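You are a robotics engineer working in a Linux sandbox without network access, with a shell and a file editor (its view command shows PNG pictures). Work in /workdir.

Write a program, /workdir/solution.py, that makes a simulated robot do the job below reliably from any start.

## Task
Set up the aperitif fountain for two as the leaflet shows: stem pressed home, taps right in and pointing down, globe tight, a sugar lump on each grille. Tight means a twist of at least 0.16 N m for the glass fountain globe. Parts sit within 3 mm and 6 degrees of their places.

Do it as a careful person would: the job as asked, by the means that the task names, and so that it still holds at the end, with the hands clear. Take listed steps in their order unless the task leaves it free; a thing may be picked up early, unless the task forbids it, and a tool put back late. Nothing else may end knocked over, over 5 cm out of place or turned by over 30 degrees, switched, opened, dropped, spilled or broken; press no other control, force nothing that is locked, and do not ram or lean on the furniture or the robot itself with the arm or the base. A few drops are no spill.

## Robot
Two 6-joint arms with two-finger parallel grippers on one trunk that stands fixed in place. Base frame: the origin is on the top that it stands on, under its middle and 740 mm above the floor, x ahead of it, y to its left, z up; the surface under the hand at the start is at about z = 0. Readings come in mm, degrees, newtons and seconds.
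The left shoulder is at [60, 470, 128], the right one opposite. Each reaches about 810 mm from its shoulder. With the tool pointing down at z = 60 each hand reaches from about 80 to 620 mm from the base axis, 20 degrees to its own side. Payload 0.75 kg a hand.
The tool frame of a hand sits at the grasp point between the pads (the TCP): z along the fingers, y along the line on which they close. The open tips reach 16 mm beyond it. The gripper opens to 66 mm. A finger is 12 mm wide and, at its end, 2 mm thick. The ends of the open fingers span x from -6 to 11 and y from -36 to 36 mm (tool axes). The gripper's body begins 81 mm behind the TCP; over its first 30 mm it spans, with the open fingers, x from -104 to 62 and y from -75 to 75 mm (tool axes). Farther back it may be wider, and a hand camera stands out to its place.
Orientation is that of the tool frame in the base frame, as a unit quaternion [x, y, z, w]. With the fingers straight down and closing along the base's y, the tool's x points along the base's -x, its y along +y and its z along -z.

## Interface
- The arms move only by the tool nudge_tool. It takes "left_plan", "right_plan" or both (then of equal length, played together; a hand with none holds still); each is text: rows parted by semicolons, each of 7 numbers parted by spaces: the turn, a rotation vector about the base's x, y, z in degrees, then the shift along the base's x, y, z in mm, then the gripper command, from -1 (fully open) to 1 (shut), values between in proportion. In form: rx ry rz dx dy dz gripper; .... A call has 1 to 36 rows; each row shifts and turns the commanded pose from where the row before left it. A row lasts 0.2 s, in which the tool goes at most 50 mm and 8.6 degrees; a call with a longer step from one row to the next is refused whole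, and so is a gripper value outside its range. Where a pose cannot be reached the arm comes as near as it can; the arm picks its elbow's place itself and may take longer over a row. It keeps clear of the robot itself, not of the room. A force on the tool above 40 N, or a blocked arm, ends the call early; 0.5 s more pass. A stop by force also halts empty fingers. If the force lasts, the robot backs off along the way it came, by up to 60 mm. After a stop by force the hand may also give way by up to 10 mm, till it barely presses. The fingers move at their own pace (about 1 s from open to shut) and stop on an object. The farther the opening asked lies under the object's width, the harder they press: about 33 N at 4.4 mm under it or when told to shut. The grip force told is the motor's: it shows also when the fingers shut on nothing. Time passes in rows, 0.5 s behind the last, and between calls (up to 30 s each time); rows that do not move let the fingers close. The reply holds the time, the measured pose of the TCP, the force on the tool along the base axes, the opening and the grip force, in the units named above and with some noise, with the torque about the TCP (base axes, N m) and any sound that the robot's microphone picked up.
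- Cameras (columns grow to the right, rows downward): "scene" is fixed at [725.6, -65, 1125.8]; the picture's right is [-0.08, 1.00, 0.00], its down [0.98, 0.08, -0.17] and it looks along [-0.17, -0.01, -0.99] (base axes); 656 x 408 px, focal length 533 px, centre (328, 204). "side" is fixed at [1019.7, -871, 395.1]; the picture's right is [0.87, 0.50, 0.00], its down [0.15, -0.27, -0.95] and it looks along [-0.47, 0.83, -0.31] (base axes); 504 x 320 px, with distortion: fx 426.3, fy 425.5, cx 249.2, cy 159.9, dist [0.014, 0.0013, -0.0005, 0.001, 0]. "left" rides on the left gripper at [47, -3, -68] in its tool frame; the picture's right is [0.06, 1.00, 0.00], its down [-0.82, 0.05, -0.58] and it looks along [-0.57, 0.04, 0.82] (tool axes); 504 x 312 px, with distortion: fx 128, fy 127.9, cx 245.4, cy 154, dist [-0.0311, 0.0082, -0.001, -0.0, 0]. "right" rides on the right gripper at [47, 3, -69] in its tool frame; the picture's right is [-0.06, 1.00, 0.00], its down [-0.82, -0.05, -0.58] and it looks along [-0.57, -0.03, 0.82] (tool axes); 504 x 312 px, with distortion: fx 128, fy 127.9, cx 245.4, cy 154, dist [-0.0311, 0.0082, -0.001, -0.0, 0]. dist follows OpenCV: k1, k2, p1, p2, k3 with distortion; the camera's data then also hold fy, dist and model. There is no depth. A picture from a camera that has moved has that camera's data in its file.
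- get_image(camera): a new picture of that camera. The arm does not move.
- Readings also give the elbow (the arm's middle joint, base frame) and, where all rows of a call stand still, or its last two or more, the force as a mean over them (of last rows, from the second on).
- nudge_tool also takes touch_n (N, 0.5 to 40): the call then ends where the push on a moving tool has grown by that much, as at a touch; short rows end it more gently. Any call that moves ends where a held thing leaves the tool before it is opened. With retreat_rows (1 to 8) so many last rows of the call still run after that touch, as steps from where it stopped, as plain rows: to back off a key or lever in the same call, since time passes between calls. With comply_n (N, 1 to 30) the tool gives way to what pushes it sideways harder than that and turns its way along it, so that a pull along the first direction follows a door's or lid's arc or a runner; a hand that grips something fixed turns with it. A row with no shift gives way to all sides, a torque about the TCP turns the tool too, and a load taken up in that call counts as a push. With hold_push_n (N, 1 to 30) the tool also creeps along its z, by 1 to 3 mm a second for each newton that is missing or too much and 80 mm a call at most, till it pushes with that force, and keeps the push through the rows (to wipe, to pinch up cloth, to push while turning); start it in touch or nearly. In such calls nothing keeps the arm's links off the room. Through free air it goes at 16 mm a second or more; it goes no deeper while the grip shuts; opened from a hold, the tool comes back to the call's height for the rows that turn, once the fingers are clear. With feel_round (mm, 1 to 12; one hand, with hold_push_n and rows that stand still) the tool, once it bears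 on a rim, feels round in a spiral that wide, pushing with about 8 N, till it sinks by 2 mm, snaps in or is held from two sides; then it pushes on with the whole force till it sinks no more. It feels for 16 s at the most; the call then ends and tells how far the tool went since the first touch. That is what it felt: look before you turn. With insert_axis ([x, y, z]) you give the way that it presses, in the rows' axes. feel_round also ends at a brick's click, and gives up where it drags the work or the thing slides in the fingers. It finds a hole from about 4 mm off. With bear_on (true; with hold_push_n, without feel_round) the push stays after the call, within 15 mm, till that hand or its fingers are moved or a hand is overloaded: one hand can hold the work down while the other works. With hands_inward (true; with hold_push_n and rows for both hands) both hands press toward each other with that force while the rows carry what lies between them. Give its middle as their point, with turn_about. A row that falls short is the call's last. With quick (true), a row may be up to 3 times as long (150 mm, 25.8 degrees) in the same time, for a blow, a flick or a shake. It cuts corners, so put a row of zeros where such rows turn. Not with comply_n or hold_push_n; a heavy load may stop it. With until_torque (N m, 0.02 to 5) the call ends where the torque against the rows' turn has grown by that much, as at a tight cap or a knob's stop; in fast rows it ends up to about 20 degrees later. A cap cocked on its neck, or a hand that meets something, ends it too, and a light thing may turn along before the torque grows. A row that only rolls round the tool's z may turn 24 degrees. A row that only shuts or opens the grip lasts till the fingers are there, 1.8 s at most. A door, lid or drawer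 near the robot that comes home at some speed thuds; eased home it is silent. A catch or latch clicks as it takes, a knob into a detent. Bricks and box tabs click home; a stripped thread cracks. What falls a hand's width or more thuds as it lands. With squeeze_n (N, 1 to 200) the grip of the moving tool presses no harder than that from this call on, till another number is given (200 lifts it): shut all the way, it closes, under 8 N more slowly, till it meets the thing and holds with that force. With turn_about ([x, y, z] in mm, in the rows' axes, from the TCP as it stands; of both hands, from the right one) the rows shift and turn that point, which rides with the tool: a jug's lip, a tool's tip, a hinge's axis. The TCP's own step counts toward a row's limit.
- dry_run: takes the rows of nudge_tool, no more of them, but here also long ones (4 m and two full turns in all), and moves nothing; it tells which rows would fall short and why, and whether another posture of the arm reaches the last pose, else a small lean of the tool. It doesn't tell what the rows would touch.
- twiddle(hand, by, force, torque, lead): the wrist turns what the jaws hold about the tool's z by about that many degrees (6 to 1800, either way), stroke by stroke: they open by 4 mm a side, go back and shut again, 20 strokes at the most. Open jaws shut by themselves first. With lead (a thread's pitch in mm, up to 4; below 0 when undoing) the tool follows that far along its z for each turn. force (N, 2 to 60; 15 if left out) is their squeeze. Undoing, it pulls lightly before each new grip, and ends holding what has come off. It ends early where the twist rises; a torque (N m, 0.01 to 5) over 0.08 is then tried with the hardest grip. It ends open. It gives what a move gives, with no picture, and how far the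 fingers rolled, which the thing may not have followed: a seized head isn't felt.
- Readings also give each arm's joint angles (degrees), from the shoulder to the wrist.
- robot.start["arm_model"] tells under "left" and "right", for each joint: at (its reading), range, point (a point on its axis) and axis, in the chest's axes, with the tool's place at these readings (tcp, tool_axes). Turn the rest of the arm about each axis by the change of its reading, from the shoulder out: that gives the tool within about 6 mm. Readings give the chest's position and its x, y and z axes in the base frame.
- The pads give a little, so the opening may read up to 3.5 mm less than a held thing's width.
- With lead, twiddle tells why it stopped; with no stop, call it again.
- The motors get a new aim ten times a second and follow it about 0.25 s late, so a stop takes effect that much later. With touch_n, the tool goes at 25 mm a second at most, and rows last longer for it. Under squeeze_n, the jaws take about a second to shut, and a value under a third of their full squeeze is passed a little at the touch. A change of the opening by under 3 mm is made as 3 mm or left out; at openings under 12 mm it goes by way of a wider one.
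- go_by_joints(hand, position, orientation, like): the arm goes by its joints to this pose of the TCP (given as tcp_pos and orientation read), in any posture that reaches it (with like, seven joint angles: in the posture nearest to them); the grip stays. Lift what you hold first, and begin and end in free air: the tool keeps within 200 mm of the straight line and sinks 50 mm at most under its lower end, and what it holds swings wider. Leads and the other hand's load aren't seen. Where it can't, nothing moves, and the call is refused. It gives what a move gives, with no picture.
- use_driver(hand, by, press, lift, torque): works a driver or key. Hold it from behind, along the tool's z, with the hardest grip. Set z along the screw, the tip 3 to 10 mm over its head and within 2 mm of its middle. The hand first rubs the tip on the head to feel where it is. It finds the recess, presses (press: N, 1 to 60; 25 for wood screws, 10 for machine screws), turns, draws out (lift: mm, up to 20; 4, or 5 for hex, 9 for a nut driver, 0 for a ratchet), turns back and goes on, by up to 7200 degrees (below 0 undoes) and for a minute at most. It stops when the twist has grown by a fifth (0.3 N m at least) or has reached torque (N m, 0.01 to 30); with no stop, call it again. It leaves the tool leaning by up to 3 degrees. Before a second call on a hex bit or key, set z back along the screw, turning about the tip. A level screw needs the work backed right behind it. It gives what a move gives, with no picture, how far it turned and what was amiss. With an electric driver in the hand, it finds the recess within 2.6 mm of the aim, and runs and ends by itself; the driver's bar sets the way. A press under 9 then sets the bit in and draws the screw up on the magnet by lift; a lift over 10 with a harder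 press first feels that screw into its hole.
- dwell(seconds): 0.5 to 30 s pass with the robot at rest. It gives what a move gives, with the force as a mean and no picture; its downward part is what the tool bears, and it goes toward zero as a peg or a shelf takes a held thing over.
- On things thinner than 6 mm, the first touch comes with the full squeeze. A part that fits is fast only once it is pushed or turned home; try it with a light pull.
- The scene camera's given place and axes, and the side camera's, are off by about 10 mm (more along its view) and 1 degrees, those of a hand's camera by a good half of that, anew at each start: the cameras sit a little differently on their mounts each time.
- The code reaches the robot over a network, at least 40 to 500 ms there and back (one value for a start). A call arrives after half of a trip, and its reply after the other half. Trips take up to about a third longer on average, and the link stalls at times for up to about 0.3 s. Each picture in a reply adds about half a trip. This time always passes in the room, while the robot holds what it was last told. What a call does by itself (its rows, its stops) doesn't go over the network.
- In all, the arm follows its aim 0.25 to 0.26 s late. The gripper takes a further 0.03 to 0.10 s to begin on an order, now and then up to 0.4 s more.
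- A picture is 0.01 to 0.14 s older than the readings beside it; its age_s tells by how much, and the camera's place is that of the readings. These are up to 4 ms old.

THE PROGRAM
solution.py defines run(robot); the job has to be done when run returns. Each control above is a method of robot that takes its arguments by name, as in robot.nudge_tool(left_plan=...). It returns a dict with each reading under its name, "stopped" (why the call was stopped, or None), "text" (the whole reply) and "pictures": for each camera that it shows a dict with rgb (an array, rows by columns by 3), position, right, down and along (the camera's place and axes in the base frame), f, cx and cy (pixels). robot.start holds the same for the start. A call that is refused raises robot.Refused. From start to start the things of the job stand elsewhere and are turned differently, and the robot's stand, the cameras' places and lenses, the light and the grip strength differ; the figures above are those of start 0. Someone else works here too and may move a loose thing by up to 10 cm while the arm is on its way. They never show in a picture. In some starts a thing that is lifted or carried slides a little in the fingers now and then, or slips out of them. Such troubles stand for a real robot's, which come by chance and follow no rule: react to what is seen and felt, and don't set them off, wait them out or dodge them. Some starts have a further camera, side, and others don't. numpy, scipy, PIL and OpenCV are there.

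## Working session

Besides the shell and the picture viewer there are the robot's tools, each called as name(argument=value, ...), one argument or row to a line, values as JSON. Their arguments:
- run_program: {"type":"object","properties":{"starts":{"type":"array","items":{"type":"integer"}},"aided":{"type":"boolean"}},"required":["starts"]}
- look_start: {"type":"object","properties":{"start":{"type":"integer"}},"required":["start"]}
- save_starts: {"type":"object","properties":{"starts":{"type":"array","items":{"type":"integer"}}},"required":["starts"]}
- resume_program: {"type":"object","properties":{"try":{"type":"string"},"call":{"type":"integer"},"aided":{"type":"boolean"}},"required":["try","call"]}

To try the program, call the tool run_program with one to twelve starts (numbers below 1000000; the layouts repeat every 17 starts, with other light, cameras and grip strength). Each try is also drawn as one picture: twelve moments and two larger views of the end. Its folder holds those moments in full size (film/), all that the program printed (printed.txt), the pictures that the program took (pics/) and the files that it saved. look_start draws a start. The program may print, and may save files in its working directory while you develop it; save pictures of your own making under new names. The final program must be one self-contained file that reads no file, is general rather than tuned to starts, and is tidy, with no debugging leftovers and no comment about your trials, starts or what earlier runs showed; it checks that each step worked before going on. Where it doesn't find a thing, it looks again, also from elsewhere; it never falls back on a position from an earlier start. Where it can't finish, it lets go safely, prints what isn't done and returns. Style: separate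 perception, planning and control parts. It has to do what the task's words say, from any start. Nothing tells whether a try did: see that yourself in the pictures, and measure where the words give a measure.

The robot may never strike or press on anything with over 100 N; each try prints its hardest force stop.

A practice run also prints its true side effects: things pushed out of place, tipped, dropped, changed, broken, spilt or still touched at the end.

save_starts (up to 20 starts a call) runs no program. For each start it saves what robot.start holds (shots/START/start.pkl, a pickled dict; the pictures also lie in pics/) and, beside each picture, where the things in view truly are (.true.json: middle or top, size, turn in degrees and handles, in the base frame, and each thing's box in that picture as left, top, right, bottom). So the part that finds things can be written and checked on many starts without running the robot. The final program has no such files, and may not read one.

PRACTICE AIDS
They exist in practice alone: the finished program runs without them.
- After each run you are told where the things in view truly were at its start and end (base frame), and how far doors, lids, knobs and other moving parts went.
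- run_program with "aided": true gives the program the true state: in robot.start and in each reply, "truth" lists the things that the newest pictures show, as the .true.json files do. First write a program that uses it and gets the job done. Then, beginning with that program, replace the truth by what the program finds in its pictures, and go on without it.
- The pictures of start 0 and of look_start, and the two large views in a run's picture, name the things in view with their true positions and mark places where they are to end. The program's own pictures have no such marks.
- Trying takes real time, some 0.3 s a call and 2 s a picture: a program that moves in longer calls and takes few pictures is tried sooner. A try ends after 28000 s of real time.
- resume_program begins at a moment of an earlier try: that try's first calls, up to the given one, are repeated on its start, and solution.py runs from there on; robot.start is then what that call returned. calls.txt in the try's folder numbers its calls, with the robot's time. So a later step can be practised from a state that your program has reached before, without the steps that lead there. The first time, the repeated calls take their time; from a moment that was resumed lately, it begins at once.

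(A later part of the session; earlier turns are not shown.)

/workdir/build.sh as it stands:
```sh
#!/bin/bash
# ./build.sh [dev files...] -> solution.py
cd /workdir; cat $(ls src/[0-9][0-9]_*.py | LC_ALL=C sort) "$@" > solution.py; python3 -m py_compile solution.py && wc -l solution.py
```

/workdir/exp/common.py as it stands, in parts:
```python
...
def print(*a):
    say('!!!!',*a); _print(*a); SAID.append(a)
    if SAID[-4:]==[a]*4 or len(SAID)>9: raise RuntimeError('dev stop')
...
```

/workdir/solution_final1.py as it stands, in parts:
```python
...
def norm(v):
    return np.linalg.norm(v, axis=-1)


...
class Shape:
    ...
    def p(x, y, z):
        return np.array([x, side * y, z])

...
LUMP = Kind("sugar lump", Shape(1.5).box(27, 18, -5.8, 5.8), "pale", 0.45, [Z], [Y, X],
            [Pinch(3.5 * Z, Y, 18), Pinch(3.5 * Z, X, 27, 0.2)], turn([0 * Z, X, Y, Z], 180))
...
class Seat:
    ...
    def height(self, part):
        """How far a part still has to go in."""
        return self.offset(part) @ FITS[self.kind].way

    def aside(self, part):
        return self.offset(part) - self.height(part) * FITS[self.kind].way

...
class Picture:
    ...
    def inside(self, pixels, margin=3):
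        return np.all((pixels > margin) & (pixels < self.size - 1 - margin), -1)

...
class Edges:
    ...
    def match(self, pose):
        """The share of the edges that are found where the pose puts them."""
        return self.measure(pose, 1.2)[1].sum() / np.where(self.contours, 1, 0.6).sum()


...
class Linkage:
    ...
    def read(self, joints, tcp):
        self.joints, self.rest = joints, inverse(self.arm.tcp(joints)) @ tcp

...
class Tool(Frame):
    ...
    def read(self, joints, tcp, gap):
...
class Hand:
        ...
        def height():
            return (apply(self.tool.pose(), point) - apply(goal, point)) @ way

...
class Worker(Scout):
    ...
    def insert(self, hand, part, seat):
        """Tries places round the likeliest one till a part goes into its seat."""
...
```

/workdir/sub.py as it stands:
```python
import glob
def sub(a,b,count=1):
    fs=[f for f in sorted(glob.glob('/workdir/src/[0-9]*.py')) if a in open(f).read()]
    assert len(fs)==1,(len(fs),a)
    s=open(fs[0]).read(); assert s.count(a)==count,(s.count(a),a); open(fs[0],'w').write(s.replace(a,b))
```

```bash
cd /workdir && cmp solution.py solution_final1.py && cmp solution.py runs/050_start301/solution.py && ls runs/050_start301 && cat > fin050.py <<'EOF'
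import numpy as np
# true end poses as told: plinth | glass grille lump tap key (x2) | stem globe ; x y z yaw
D={
301:"437 -55 19 155|502 -84 61 79|501 -85 103 126|501 -85 110 155|476 -72 159 -25|501 -84 176 -24|374 -25 61 -59|374 -24 103 134|374 -26 110 155|399 -37 159 155|374 -24 176 155|437 -55 104 -25|437 -53 228 123",
302:"453 -18 19 -51|497 -72 61 119|497 -71 103 127|495 -73 110 129|480 -50 159 -51|498 -73 176 132|409 37 61 -23|410 36 103 75|408 36 110 -51|425 15 159 129|408 37 176 132|453 -18 104 -49|451 -18 228 168",
303:"506 23 19 -105|489 -44 61 93|489 -44 103 116|489 -44 110 -106|495 -18 159 -106|487 -45 176 -108|525 91 61 -71|525 90 103 -176|525 91 110 77|517 64 159 74|525 91 176 -104|506 23 104 75|508 22 228 -30",
304:"466 -15 19 91|467 -84 61 -51|467 -84 103 -29|466 -85 110 -89|466 -57 159 -90|465 -86 176 -92|466 55 61 53|465 55 103 -43|465 55 110 91|467 27 159 90|467 56 176 90|466 -15 104 88|465 -15 228 -180",
305:"486 -18 19 121|523 -78 61 -41|523 -77 103 130|521 -78 110 -60|508 -54 159 -58|523 -78 176 -59|451 42 61 -143|451 42 103 -26|449 43 110 -60|465 18 159 121|450 43 176 -59|486 -18 104 -59|485 -19 228 -151",
306:"483 -32 19 -56|523 -90 61 -5|522 -90 103 -163|520 -91 110 124|507 -67 159 -56|523 -90 176 -55|445 26 61 45|445 26 103 93|443 28 110 -57|460 3 159 125|444 27 176 121|483 -32 104 -57|483 -30 228 122",
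307:"452 -63 19 153|514 -95 61 152|514 -95 103 180|514 -94 110 153|490 -82 159 -27|515 -95 176 -30|390 -31 61 -163|390 -31 103 25|390 -31 110 153|414 -44 159 155|388 -32 176 154|452 -63 104 -26|451 -64 228 -121",
308:"510 -7 19 -102|495 -75 61 161|495 -76 103 -69|495 -76 110 -102|502 -49 159 -102|496 -76 176 77|526 60 61 -145|525 61 103 -20|525 63 110 78|520 34 159 77|526 61 176 76|510 -7 104 78|511 -6 228 52",
309:"427 18 19 -41|479 -28 61 65|479 -29 103 106|480 -28 110 138|459 -10 159 -42|480 -28 176 142|375 65 61 -11|375 65 103 148|374 66 110 137|396 47 159 138|375 66 176 -39|427 18 104 -41|426 20 228 129",
310:"470 13 19 64|440 -50 61 -57|440 -49 103 -9|441 -49 110 64|451 -25 159 -116|439 -51 176 62|499 75 61 116|499 76 103 59|498 76 110 -116|488 50 159 64|501 75 176 -117|470 13 104 64|468 13 228 166",
311:"416 109 19 29|355 75 61 26|355 75 103 76|355 76 110 -150|379 89 159 -152|354 76 176 30|477 143 61 -47|477 144 103 -162|477 144 110 -151|453 131 159 31|478 146 176 34|416 109 104 29|416 111 228 83",
312:"450 77 19 19|383 54 61 -160|384 55 103 97|383 54 110 19|410 63 159 -160|383 53 176 -163|515 100 61 45|515 100 103 -51|514 100 110 22|489 91 159 19|516 100 176 20|450 77 104 19|451 78 228 46"}
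K=[('glass',70,61),('grille',70,103),('lump',70,110),('tap',42,159),('key',70,176)]*2+[('stem',0,104),('globe',0,228)]
def check(D):
  for s,t in D.items():
    p,*T=[np.array(x.split(),float) for x in t.split('|')]; a=np.radians(p[3]); R=np.array([[np.cos(a),np.sin(a)],[-np.sin(a),np.cos(a)]])
    E=[]
    for (k,x0,z0),q in zip(K,T):
        xy=R@(q[:2]-p[:2]); e=np.linalg.norm([abs(xy[0])-x0,xy[1],q[2]-z0]); y=(q[3]-p[3]+90)%180-90 if k in('stem','lump','tap','key') else 0
        E.append((k,e,abs(y)))
    w=max(E,key=lambda e:e[1]); v=max(E,key=lambda e:e[2])
    print(s,'worst %.1f mm (%s), %d deg (%s)'%(w[1],w[0],v[2],v[0]),'|',' '.join('%s%.1f'%(k[:3],e) for k,e,y in E))
if __name__=='__main__': check(D)
EOF
python3 fin050.py; for s in 305 307 308 309; do echo $s; cat runs/050_start$s/printed.txt; done
```

```text
calls.txt
film
film.png
pics
printed.txt
solution.py
301 worst 2.0 mm (globe), 1 deg (key) | gla1.7 gri0.7 lum0.7 tap1.2 key0.8 gla0.6 gri1.5 lum0.7 tap0.3 key1.5 ste0.0 glo2.0
302 worst 2.1 mm (lump), 3 deg (key) | gla0.4 gri1.4 lum2.1 tap0.9 key1.1 gla0.6 gri1.1 lum1.0 tap1.6 key1.1 ste0.0 glo2.0
303 worst 2.2 mm (globe), 3 deg (key) | gla1.3 gri1.3 lum1.3 tap0.5 key1.0 gla1.0 gri1.1 lum1.0 tap0.5 key1.0 ste0.0 glo2.2
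304 worst 2.4 mm (key), 3 deg (key) | gla1.0 gri1.0 lum1.2 tap0.7 key2.4 gla1.2 gri0.2 lum0.2 tap1.7 key2.4 ste0.0 glo1.0
305 worst 1.4 mm (globe), 1 deg (lump) | gla0.9 gri1.4 lum1.1 tap0.4 key0.9 gla1.1 gri1.1 lum1.4 tap0.6 key1.0 ste0.0 glo1.4
306 worst 2.4 mm (lump), 3 deg (key) | gla0.9 gri0.1 lum2.4 tap0.5 key0.9 gla1.1 gri1.1 lum2.1 tap0.5 key1.0 ste0.0 glo2.0
307 worst 1.8 mm (key), 3 deg (key) | gla0.4 gri0.4 lum0.9 tap0.6 key0.7 gla0.4 gri0.4 lum0.4 tap0.6 key1.8 ste0.0 glo1.4
308 worst 2.1 mm (glass), 2 deg (key) | gla0.6 gri0.7 lum0.7 tap1.2 key0.8 gla2.1 gri0.6 lum1.6 tap1.3 key1.5 ste0.0 glo1.4
309 worst 2.2 mm (globe), 3 deg (key) | gla0.8 gri1.4 lum0.2 tap0.5 key0.2 gla1.4 gri1.4 lum2.1 tap1.6 key2.2 ste0.0 glo2.2
310 worst 2.7 mm (lump), 2 deg (key) | gla0.7 gri1.1 lum1.9 tap0.6 key1.1 gla1.9 gri1.7 lum2.7 tap0.9 key1.0 ste0.0 glo2.0
311 worst 3.2 mm (key), 5 deg (key) | gla0.2 gri0.2 lum1.0 tap0.4 key1.2 gla0.2 gri1.1 lum1.1 tap1.7 key3.2 ste0.0 glo2.0
312 worst 2.2 mm (lump), 3 deg (lump) | gla0.8 gri0.8 lum0.8 tap0.4 key1.5 gla1.2 gri1.2 lum2.2 tap0.8 key0.3 ste0.0 glo1.4
305
Trouble: the right hand cannot reach that far.
The fountain is set up.
307
Trouble: the right hand cannot reach that far.
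The fountain is set up.
308
Trouble: a thing slipped out of the fingers.
The fountain is set up.
309
Trouble: the fingers did not get hold of the key as planned.
Trouble: the fingers did not get hold of the key as planned.
The fountain is set up.
```

View /workdir/runs/050_start308/film.png

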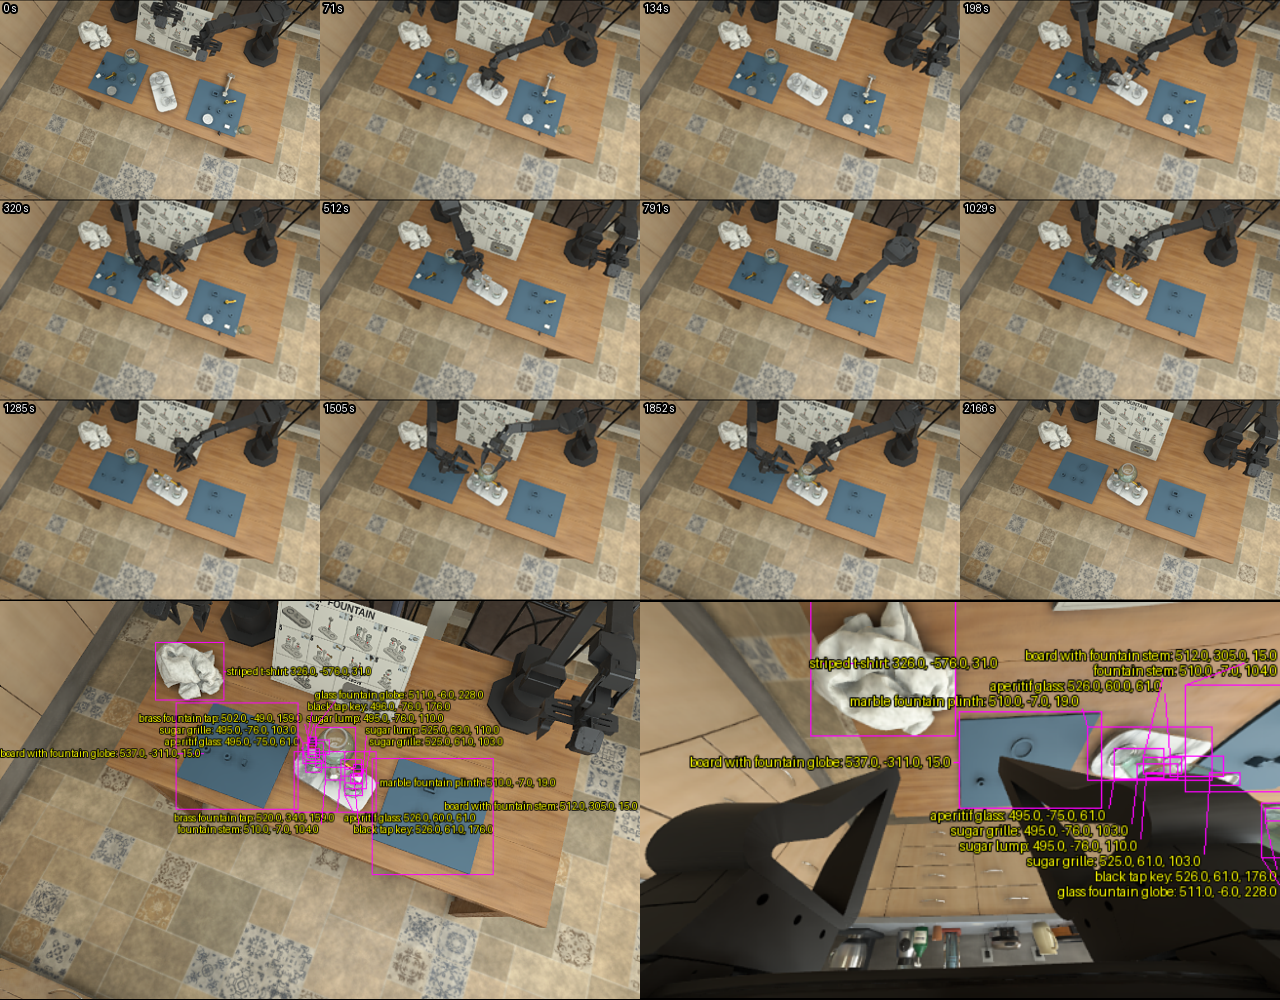

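```bash
cd /workdir; sed -n 175,213p src/04_parts2.py; cat > hostchk.py <<'EOF'
import pickle,glob,sys,numpy as np
from fin050 import D,K
rows=[]
def ax(p):
    a=np.radians(p); return np.array([[np.cos(a),np.sin(a)],[-np.sin(a),np.cos(a)]])
for s,t in D.items():
    p,*T=[np.array(x.split(),float) for x in t.split('|')]
    for i in (0,5):
        gl,gr,lu,tap,key=T[i:i+5]; sg=np.sign((ax(p[3])@(gl[:2]-p[:2]))[0]); nom=p[:2]+sg*70*ax(p[3])[0]
        print(s,'yaw%5d'%p[3],'side %2d'%np.sign(gl[1]-p[1]),'glass',(gl[:2]-nom).round(1),'grille',(gr[:2]-nom).round(1),'lump',(lu[:2]-nom).round(1),'lump-grille %.1f'%np.linalg.norm(lu[:2]-gr[:2]),'key-tap %.1f/%d'%(np.linalg.norm(key[:2]-tap[:2]-28*ax(tap[3])[0]),(key[3]-tap[3]+90)%180-90))
EOF
python3 hostchk.py
```

```text
        tip = FITS[self.kind].tip
        return apply(inverse(self.pose()) @ part.pose(), tip) - tip

    def height(self, part):
        """How far a part still has to go in."""
        return self.offset(part) @ FITS[self.kind].way

    def aside(self, part):
        return self.offset(part) - self.height(part) * FITS[self.kind].way

    def holds(self, part):
        """Whether a part sits within the limits of the task, leaving aside what has to be screwed.

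        Till it has been put right twice, it has to be well within them, and to have snapped in if it is made to.
        """
        strict = self.mendings < 3
        if strict and FITS[self.kind].snaps and not self.snapped:
            return False
        share = 1 if not strict else 0.9 if self.done else 0.76
        off = distance(part.pose(), self.pose())[1] if self.kind.alike is not ROUND else angle_between(part.pose()[:3, 2], self.way())
        return norm(self.aside(part)) < 3 * share and self.height(part) - self.unscrewed < 2 * share and off < 6 * share ** 1.3

    def rests_on(self, other):
        """Whether its part stands on that of another seat."""
        return self.host is other.host and norm((place(self.local) - place(other.local))[:2]) < 1 and self.local[2, 3] > other.local[2, 3]

    def holding(self, part, height, aside=0):
        """The TCP that holds a part, as it lies in the fingers, at some height before its place."""
        return self.pose() @ shift(FITS[self.kind].way * height + aside) @ inverse(part.local)


# The leaflet's steps in their order: the part, the kind of thing that takes it, and its places on each of those.
STEPS = ((STEM, PLINTH, [shift(20.3 * Z)]),
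         (GLASS, PLINTH, shift([[RING_X, 0, SLAB], [-RING_X, 0, SLAB]])),
         (GRILLE, PLINTH, shift([[RING_X, 0, 94.5], [-RING_X, 0, 94.5]])),
         (LUMP, PLINTH, shift([[RING_X, 0, 110], [-RING_X, 0, 110]])),
         (TAP, STEM, HALF_TURN @ shift([HEAD_END, 0, TAP_HEIGHT])),
         (KEY, TAP, [shift([BARREL_X, 0, -3.2])]),
         (GLOBE, STEM, [shift(HEAD_TOP * Z)]))
301 yaw  155 side -1 glass [1.6 0.6] grille [ 0.6 -0.4] lump [ 0.6 -0.4] lump-grille 0.0 key-tap 0.4/1
301 yaw  155 side  1 glass [0.4 0.4] grille [0.4 1.4] lump [ 0.4 -0.6] lump-grille 2.0 key-tap 1.2/0
302 yaw  -51 side -1 glass [-0.1  0.4] grille [-0.1  1.4] lump [-2.1 -0.6] lump-grille 2.8 key-tap 1.3/3
302 yaw  -51 side  1 glass [0.1 0.6] grille [ 1.1 -0.4] lump [-0.9 -0.4] lump-grille 2.0 key-tap 0.7/3
303 yaw -105 side -1 glass [1.1 0.6] grille [1.1 0.6] lump [1.1 0.6] lump-grille 0.0 key-tap 0.3/-2
303 yaw -105 side  1 glass [0.9 0.4] grille [ 0.9 -0.6] lump [0.9 0.4] lump-grille 1.0 key-tap 0.3/2
304 yaw   91 side -1 glass [-0.2  1. ] grille [-0.2  1. ] lump [-1.2 -0. ] lump-grille 1.4 key-tap 1.4/-2
304 yaw   91 side  1 glass [1.2 0. ] grille [0.2 0. ] lump [0.2 0. ] lump-grille 0.0 key-tap 1.0/0
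305 yaw  121 side -1 glass [0.9 0. ] grille [0.9 1. ] lump [-1.1  0. ] lump-grille 2.2 key-tap 0.3/-1
305 yaw  121 side  1 glass [ 1.1 -0. ] grille [ 1.1 -0. ] lump [-0.9  1. ] lump-grille 2.2 key-tap 1.2/0
306 yaw  -56 side -1 glass [0.9 0. ] grille [-0.1  0. ] lump [-2.1 -1. ] lump-grille 2.2 key-tap 0.4/1
306 yaw  -56 side  1 glass [ 1.1 -0. ] grille [ 1.1 -0. ] lump [-0.9  2. ] lump-grille 2.8 key-tap 1.1/-4
307 yaw  153 side -1 glass [-0.4 -0.2] grille [-0.4 -0.2] lump [-0.4  0.8] lump-grille 1.0 key-tap 0.3/-3
307 yaw  153 side  1 glass [0.4 0.2] grille [0.4 0.2] lump [0.4 0.2] lump-grille 0.0 key-tap 0.6/-1
308 yaw -102 side -1 glass [-0.4  0.5] grille [-0.4 -0.5] lump [-0.4 -0.5] lump-grille 0.0 key-tap 0.4/-1
308 yaw -102 side  1 glass [ 1.4 -1.5] grille [ 0.4 -0.5] lump [0.4 1.5] lump-grille 2.0 key-tap 0.4/-1
309 yaw  -41 side -1 glass [-0.8 -0.1] grille [-0.8 -1.1] lump [ 0.2 -0.1] lump-grille 1.4 key-tap 0.8/4
309 yaw  -41 side  1 glass [0.8 1.1] grille [0.8 1.1] lump [-0.2  2.1] lump-grille 1.4 key-tap 0.3/3
310 yaw   64 side -1 glass [ 0.7 -0.1] grille [0.7 0.9] lump [1.7 0.9] lump-grille 1.0 key-tap 0.9/-2
310 yaw   64 side  1 glass [-1.7 -0.9] grille [-1.7  0.1] lump [-2.7  0.1] lump-grille 1.0 key-tap 0.7/-1
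311 yaw   29 side -1 glass [ 0.2 -0.1] grille [ 0.2 -0.1] lump [0.2 0.9] lump-grille 1.0 key-tap 0.3/2
311 yaw   29 side  1 glass [-0.2  0.1] grille [-0.2  1.1] lump [-0.2  1.1] lump-grille 0.0 key-tap 1.2/3
312 yaw   19 side -1 glass [-0.8 -0.2] grille [0.2 0.8] lump [-0.8 -0.2] lump-grille 1.4 key-tap 0.8/-3
312 yaw   19 side  1 glass [-1.2  0.2] grille [-1.2  0.2] lump [-2.2  0.2] lump-grille 1.0 key-tap 0.5/1
```

```bash
cd /workdir && grep -h -E "CONFIRM [0-9]+ (sugar )?lump" runs/049_start16[1-4]/trace.txt | head -4 | cut -c1-220; grep -n -B12 -m1 -E "CONFIRM [0-9]+ (sugar )?lump" runs/049_start170/trace.txt | cut -c1-200; grep -n -E "def (confirm|centre|measure|leave)|CONFIRM|measured|inside" exp/common.py | cut -c1-260
```

```text
CONFIRM 298 lump True [ 0.4  0.  -0.2 -0.5  0.3 -0.1] [356.0, 69.0, 110.0] -165.00 0 plinth [423.0, 87.0, 19.0] 15.00
CONFIRM 334 lump True [-0.1  0.2 -0.1  0.4 -0.  -0.9] [490.0, 106.0, 110.0] 15.00 0 plinth [423.0, 87.0, 19.0] 15.00
CONFIRM 289 lump True [-0.8  0.8  0.2  0.6 -0.1 -0.5] [416.0, 61.0, 110.0] 125.00 0 plinth [456.0, 3.0, 19.0] -55.00
CONFIRM 337 lump True [ 0.3 -0.7  0.2 -0.  -0.4  0.8] [496.0, -54.0, 110.0] 126.00 0 plinth [456.0, 3.0, 19.0] -55.00
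353-  look 291 left board:0.57 board:0.73 plinth:0.78 grille:0.35 stem:0.51 globe:0.40 tap:0.53 lump:0.49 (2.3s)
354-  look 292 right board:0.63 plinth:0.62 grille:0.62 stem:0.52 glass:0.34 glass:0.38 lump:0.35 (3.5s)
355-  measured 292 [399.0, -23.0, 110.0] -27.00 0 est [394.54 -23.33 113.57] -28.26 1.99
356-    settle 297 l 1.5 [-0.5  1.3  2.6  0.  -0.  -0.1]
357-centred 297 [-1.05  0.87  3.75  0.24 -1.92 -0.8 ]
358-inside 297 [-1.05  0.87  3.75  0.24 -1.92 -0.8 ]
359-    jaws 299 (26.6,) gap 26.50 grip 0.10
360-    glide 300 l miss [-2.   1.1 -5.3  0.4  0.4  0.1] push 0.00 F [ 3.5 -6.3  0.4] T [-0.09 -0.03 -0.05] gap 26.50 sur [ 0.06 -1.45 -0.01  0.    0.24 -0.12]
361-  look 301 left board:0.59 board:0.75 plinth:0.82 grille:0.48 stem:0.50 globe:0.53 tap:0.61 lump:0.45 (1.6s)
362-  look 302 right board:0.63 plinth:0.60 grille:0.63 stem:0.52 glass:0.34 glass:0.39 lump:0.47 (2.3s)
363-    travel 303 l q [  45.   23.   87.   50.   44. -107.] miss 
364-  look 304 left board:0.45 plinth:0.61 grille:0.45 grille:0.59 stem:0.60 globe:0.39 glass:0.24 glass:0.37 lump:0.78 (2.0s)
365:CONFIRM 304 lump True [-1.5  0.5 -0.6 -1.4 -0.1 -0.1] [399.0, -21.0, 110.0] -27.00 0 plinth [461.0, -55.0, 19.0] -28.00
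114:traced(Worker,'measure',lambda r,w,hand,part,*a:say('  measured',w.robot.n,*true_of(w,part)))
116:traced(Worker,'insert',lambda r,w,hand,part,seat:say('inside',w.robot.n,rel(part,seat)))
119:traced(Job,'confirm',lambda r,w,seat,*a:say('CONFIRM',w.robot.n,nm(seat.kind),seat.done,*([rel(seat.part,seat).round(1),*true_of(w,seat.part)[:3],'plinth',*true_of(w,w.plinth)[:2]] if seat.part else [])))
```

```bash
cd /workdir && cat > lumpchk.py <<'EOF'
import re,glob,numpy as np
num=r'-?\d+\.?\d*(?:e-?\d+)?'
R=[]
for f in sorted(glob.glob('runs/04[479]_start*/trace.txt')):
    L=open(f).read().split('\n'); inside=None; gr=[]
    for l in L:
        if l.startswith('inside'): inside=np.array(re.findall(num,l)[1:4],float)
        m=re.match(r'CONFIRM \d+ (lump|grille) (True|False) (\[.*)',l)
        if m:
            v=np.array(re.findall(num,m[3]),float)
            if len(v)<15: continue
            est,t,p,yaw=v[:3],v[6:9],v[11:14],np.radians(v[14]); A=np.array([[np.cos(yaw),np.sin(yaw)],[-np.sin(yaw),np.cos(yaw)]])
            xy=A@(t[:2]-p[:2]); tr=xy-[70*np.sign(xy[0]),0]
            R.append((m[1],f[5:17],m[2],A.T@tr,A.T@est[:2],A.T@inside[:2],inside[2]))
for k in ('grille','lump'):
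    r=[x for x in R if x[0]==k and np.linalg.norm(x[3])<8]; T,E,I=(np.array([x[i] for x in r]) for i in (3,4,5))
    print(k,len(r),'true mean',T.mean(0).round(2),'sd',T.std(0).round(2),'| est mean',E.mean(0).round(2),'sd',E.std(0).round(2),'| true-est',(T-E).mean(0).round(2),(T-E).std(0).round(2),'| before release',I.mean(0).round(2),I.std(0).round(2),'true-before',(T-I).std(0).round(2), 'height',np.percentile([x[6] for x in r],[10,50,90]))
    for x in r:
        if np.linalg.norm(x[3])>1.9 or np.linalg.norm(x[4])>1.6: print('  ',x[1],x[2],'true',x[3].round(1),'est',x[4].round(1),'before',x[5].round(1),x[6])
EOF
python3 lumpchk.py
```

```text
grille 64 true mean [-0.05  0.09] sd [0.82 0.57] | est mean [-0.05 -0.54] sd [0.51 0.64] | true-est [-0.    0.63] [0.81 0.7 ] | before release [-0.   -0.05] [0.29 0.28] true-before [0.81 0.55] height [0.453 1.265 2.221]
   044_start139 True true [-2.1  0.5] est [-0.6  0.1] before [-0.7 -0.1] 1.58
   044_start141 True true [-0.4 -0.1] est [-0.9 -1.8] before [-0.1 -0.1] 1.2
   044_start148 True true [-1.4 -0.4] est [-0.2 -2.1] before [0.3 0.1] 0.93
   047_start149 True true [-1.   0.6] est [-1.1 -1.5] before [-0.   0.1] 0.9
   047_start158 True true [1.6 1. ] est [0. 0.] before [-0.1  0.2] 1.26
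   049_start157 True true [-1.8 -1. ] est [-0.5 -0.8] before [0.1 0.3] 0.42
   049_start157 True true [-1.2  0. ] est [-0.6 -1.5] before [-0.2  0.4] 1.45
   049_start170 True true [0.2 0.9] est [ 0.4 -2. ] before [-0.1  0.2] 2.2
lump 69 true mean [-0.39  0.23] sd [1.13 0.99] | est mean [-0.2   0.09] sd [0.95 0.93] | true-est [-0.19  0.15] [0.66 0.57] | before release [-0.02  0.08] [0.31 0.34] true-before [1.11 0.92] height [0.166 0.99  2.12 ]
   044_start137 True true [-1.6  1.2] est [-1.8  0.8] before [-0.4  0.2] 1.9
   044_start147 True true [-0.5 -1.1] est [-0.9 -1.9] before [-0.   0.2] 2.08
   047_start151 True true [ 0.9 -1.8] est [ 0.7 -1.9] before [0.4 0.1] 1.81
   047_start152 False true [-5.1  0.5] est [-4.8  2.2] before [0.1 0.4] 1.16
   047_start152 True true [-1.9  0.5] est [-1.3  1.1] before [-0.5  0.2] 2.32
   047_start152 True true [-2.6  1.1] est [-1.6  1.6] before [-0.1  0.3] 6.3
   047_start153 False true [-1.6  2.2] est [-2.4  1.3] before [0.2 0.2] 1.03
   047_start160 True true [ 0.5 -2.1] est [ 0.5 -1.8] before [-0.2 -0.4] -1.02
   049_start152 True true [-2.1 -1.6] est [-1.3 -1.7] before [ 0.3 -0.5] 1.1
   049_start152 True true [-2.1 -2. ] est [-1.8 -1.8] before [ 0.  -0.4] 0.2
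   049_start157 True true [-1.2 -1. ] est [-0.8 -1.5] before [-0.6 -0.1] 2.16
   049_start157 True true [-1.8  1. ] est [-0.9  0.7] before [-0.5 -0.1] 0.22
   049_start164 True true [-1.4 -0.6] est [-1.5 -0.6] before [-0.5  0.2] 1.67
   049_start169 True true [-1.9  1.6] est [-1.1  1.8] before [-0.3  0.4] -0.43
   049_start169 True true [-2.1  0.4] est [-0.8 -0.1] before [0.5 0.2] 0.79
   049_start170 True true [-1.6  2.2] est [-0.5  2.6] before [-0.   0.6] 5.54
```

```bash
cd /workdir && export OMP_NUM_THREADS=1 && python3 - <<'EOF'
import sys; sys.path.insert(0,'.')
from sub import sub
sub('''        return norm(self.aside(part)) < 3 * share and self.height(part)''','''        leeway = 3 * share - 0.5 * (self.kind is LUMP and not self.done and self.mendings < 2)     # its grille has play too
        return norm(self.aside(part)) < leeway and self.height(part)''')
EOF
(timeout 280 python3 mock.py "[10]" > m2a.txt 2>&1 &) ; timeout 280 python3 mock.py "[8]" > m2b.txt 2>&1; sleep 20; cat m2a.txt m2b.txt | cut -c1-300; ./build.sh && python3 -c "import solution" && diff solution.py solution_final1.py; cp solution.py solution_final2.py
```

```text
The fountain is set up.
10 pli:l0.2 ste:l2.9 gla:r0.0 gla:l0.0 gri:l0.4 gri:r0.6 lum:l1.6 lum:r1.7 tap:l0.2D tap:r0.2 tap:r4.8 key:r0.4 gauge r6/36/91 r5/41/91 key:l1.2 gauge l4/36/90 l5/41/90 gauge r6/36/91 r5/41/91 gauge l4/36/90 l5/41/90 glo:r0.0 gauge r11/30/91 r6/51/91 gauge l4/36/90 l10/36/90 456 48s
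The fountain is set up.
8 pli:l0.3 ste:l0.9 gla:l0.0 gla:r0.0 gri:l0.4 gri:r0.6 lum:l2.1 lum:r2.2 tap:r0.2 tap:l1.1 key:l0.5 gauge l6/30/91 l1/46/91 key:r1.3 gauge l5/30/91 l1/46/91 gauge l6/30/91 l1/46/91 gauge l7/36/91 l1/46/91 glo:r0.0 gauge l5/30/91 l9/45/91 gauge l7/36/91 l12/36/91 472 41s
2964 solution.py
670,671c670
<         leeway = 3 * share - 0.5 * (self.kind is LUMP and not self.done and self.mendings < 2)     # its grille has play too
<         return norm(self.aside(part)) < leeway and self.height(part) - self.unscrewed < 2 * share and off < 6 * share ** 1.3
---
>         return norm(self.aside(part)) < 3 * share and self.height(part) - self.unscrewed < 2 * share and off < 6 * share ** 1.3
```

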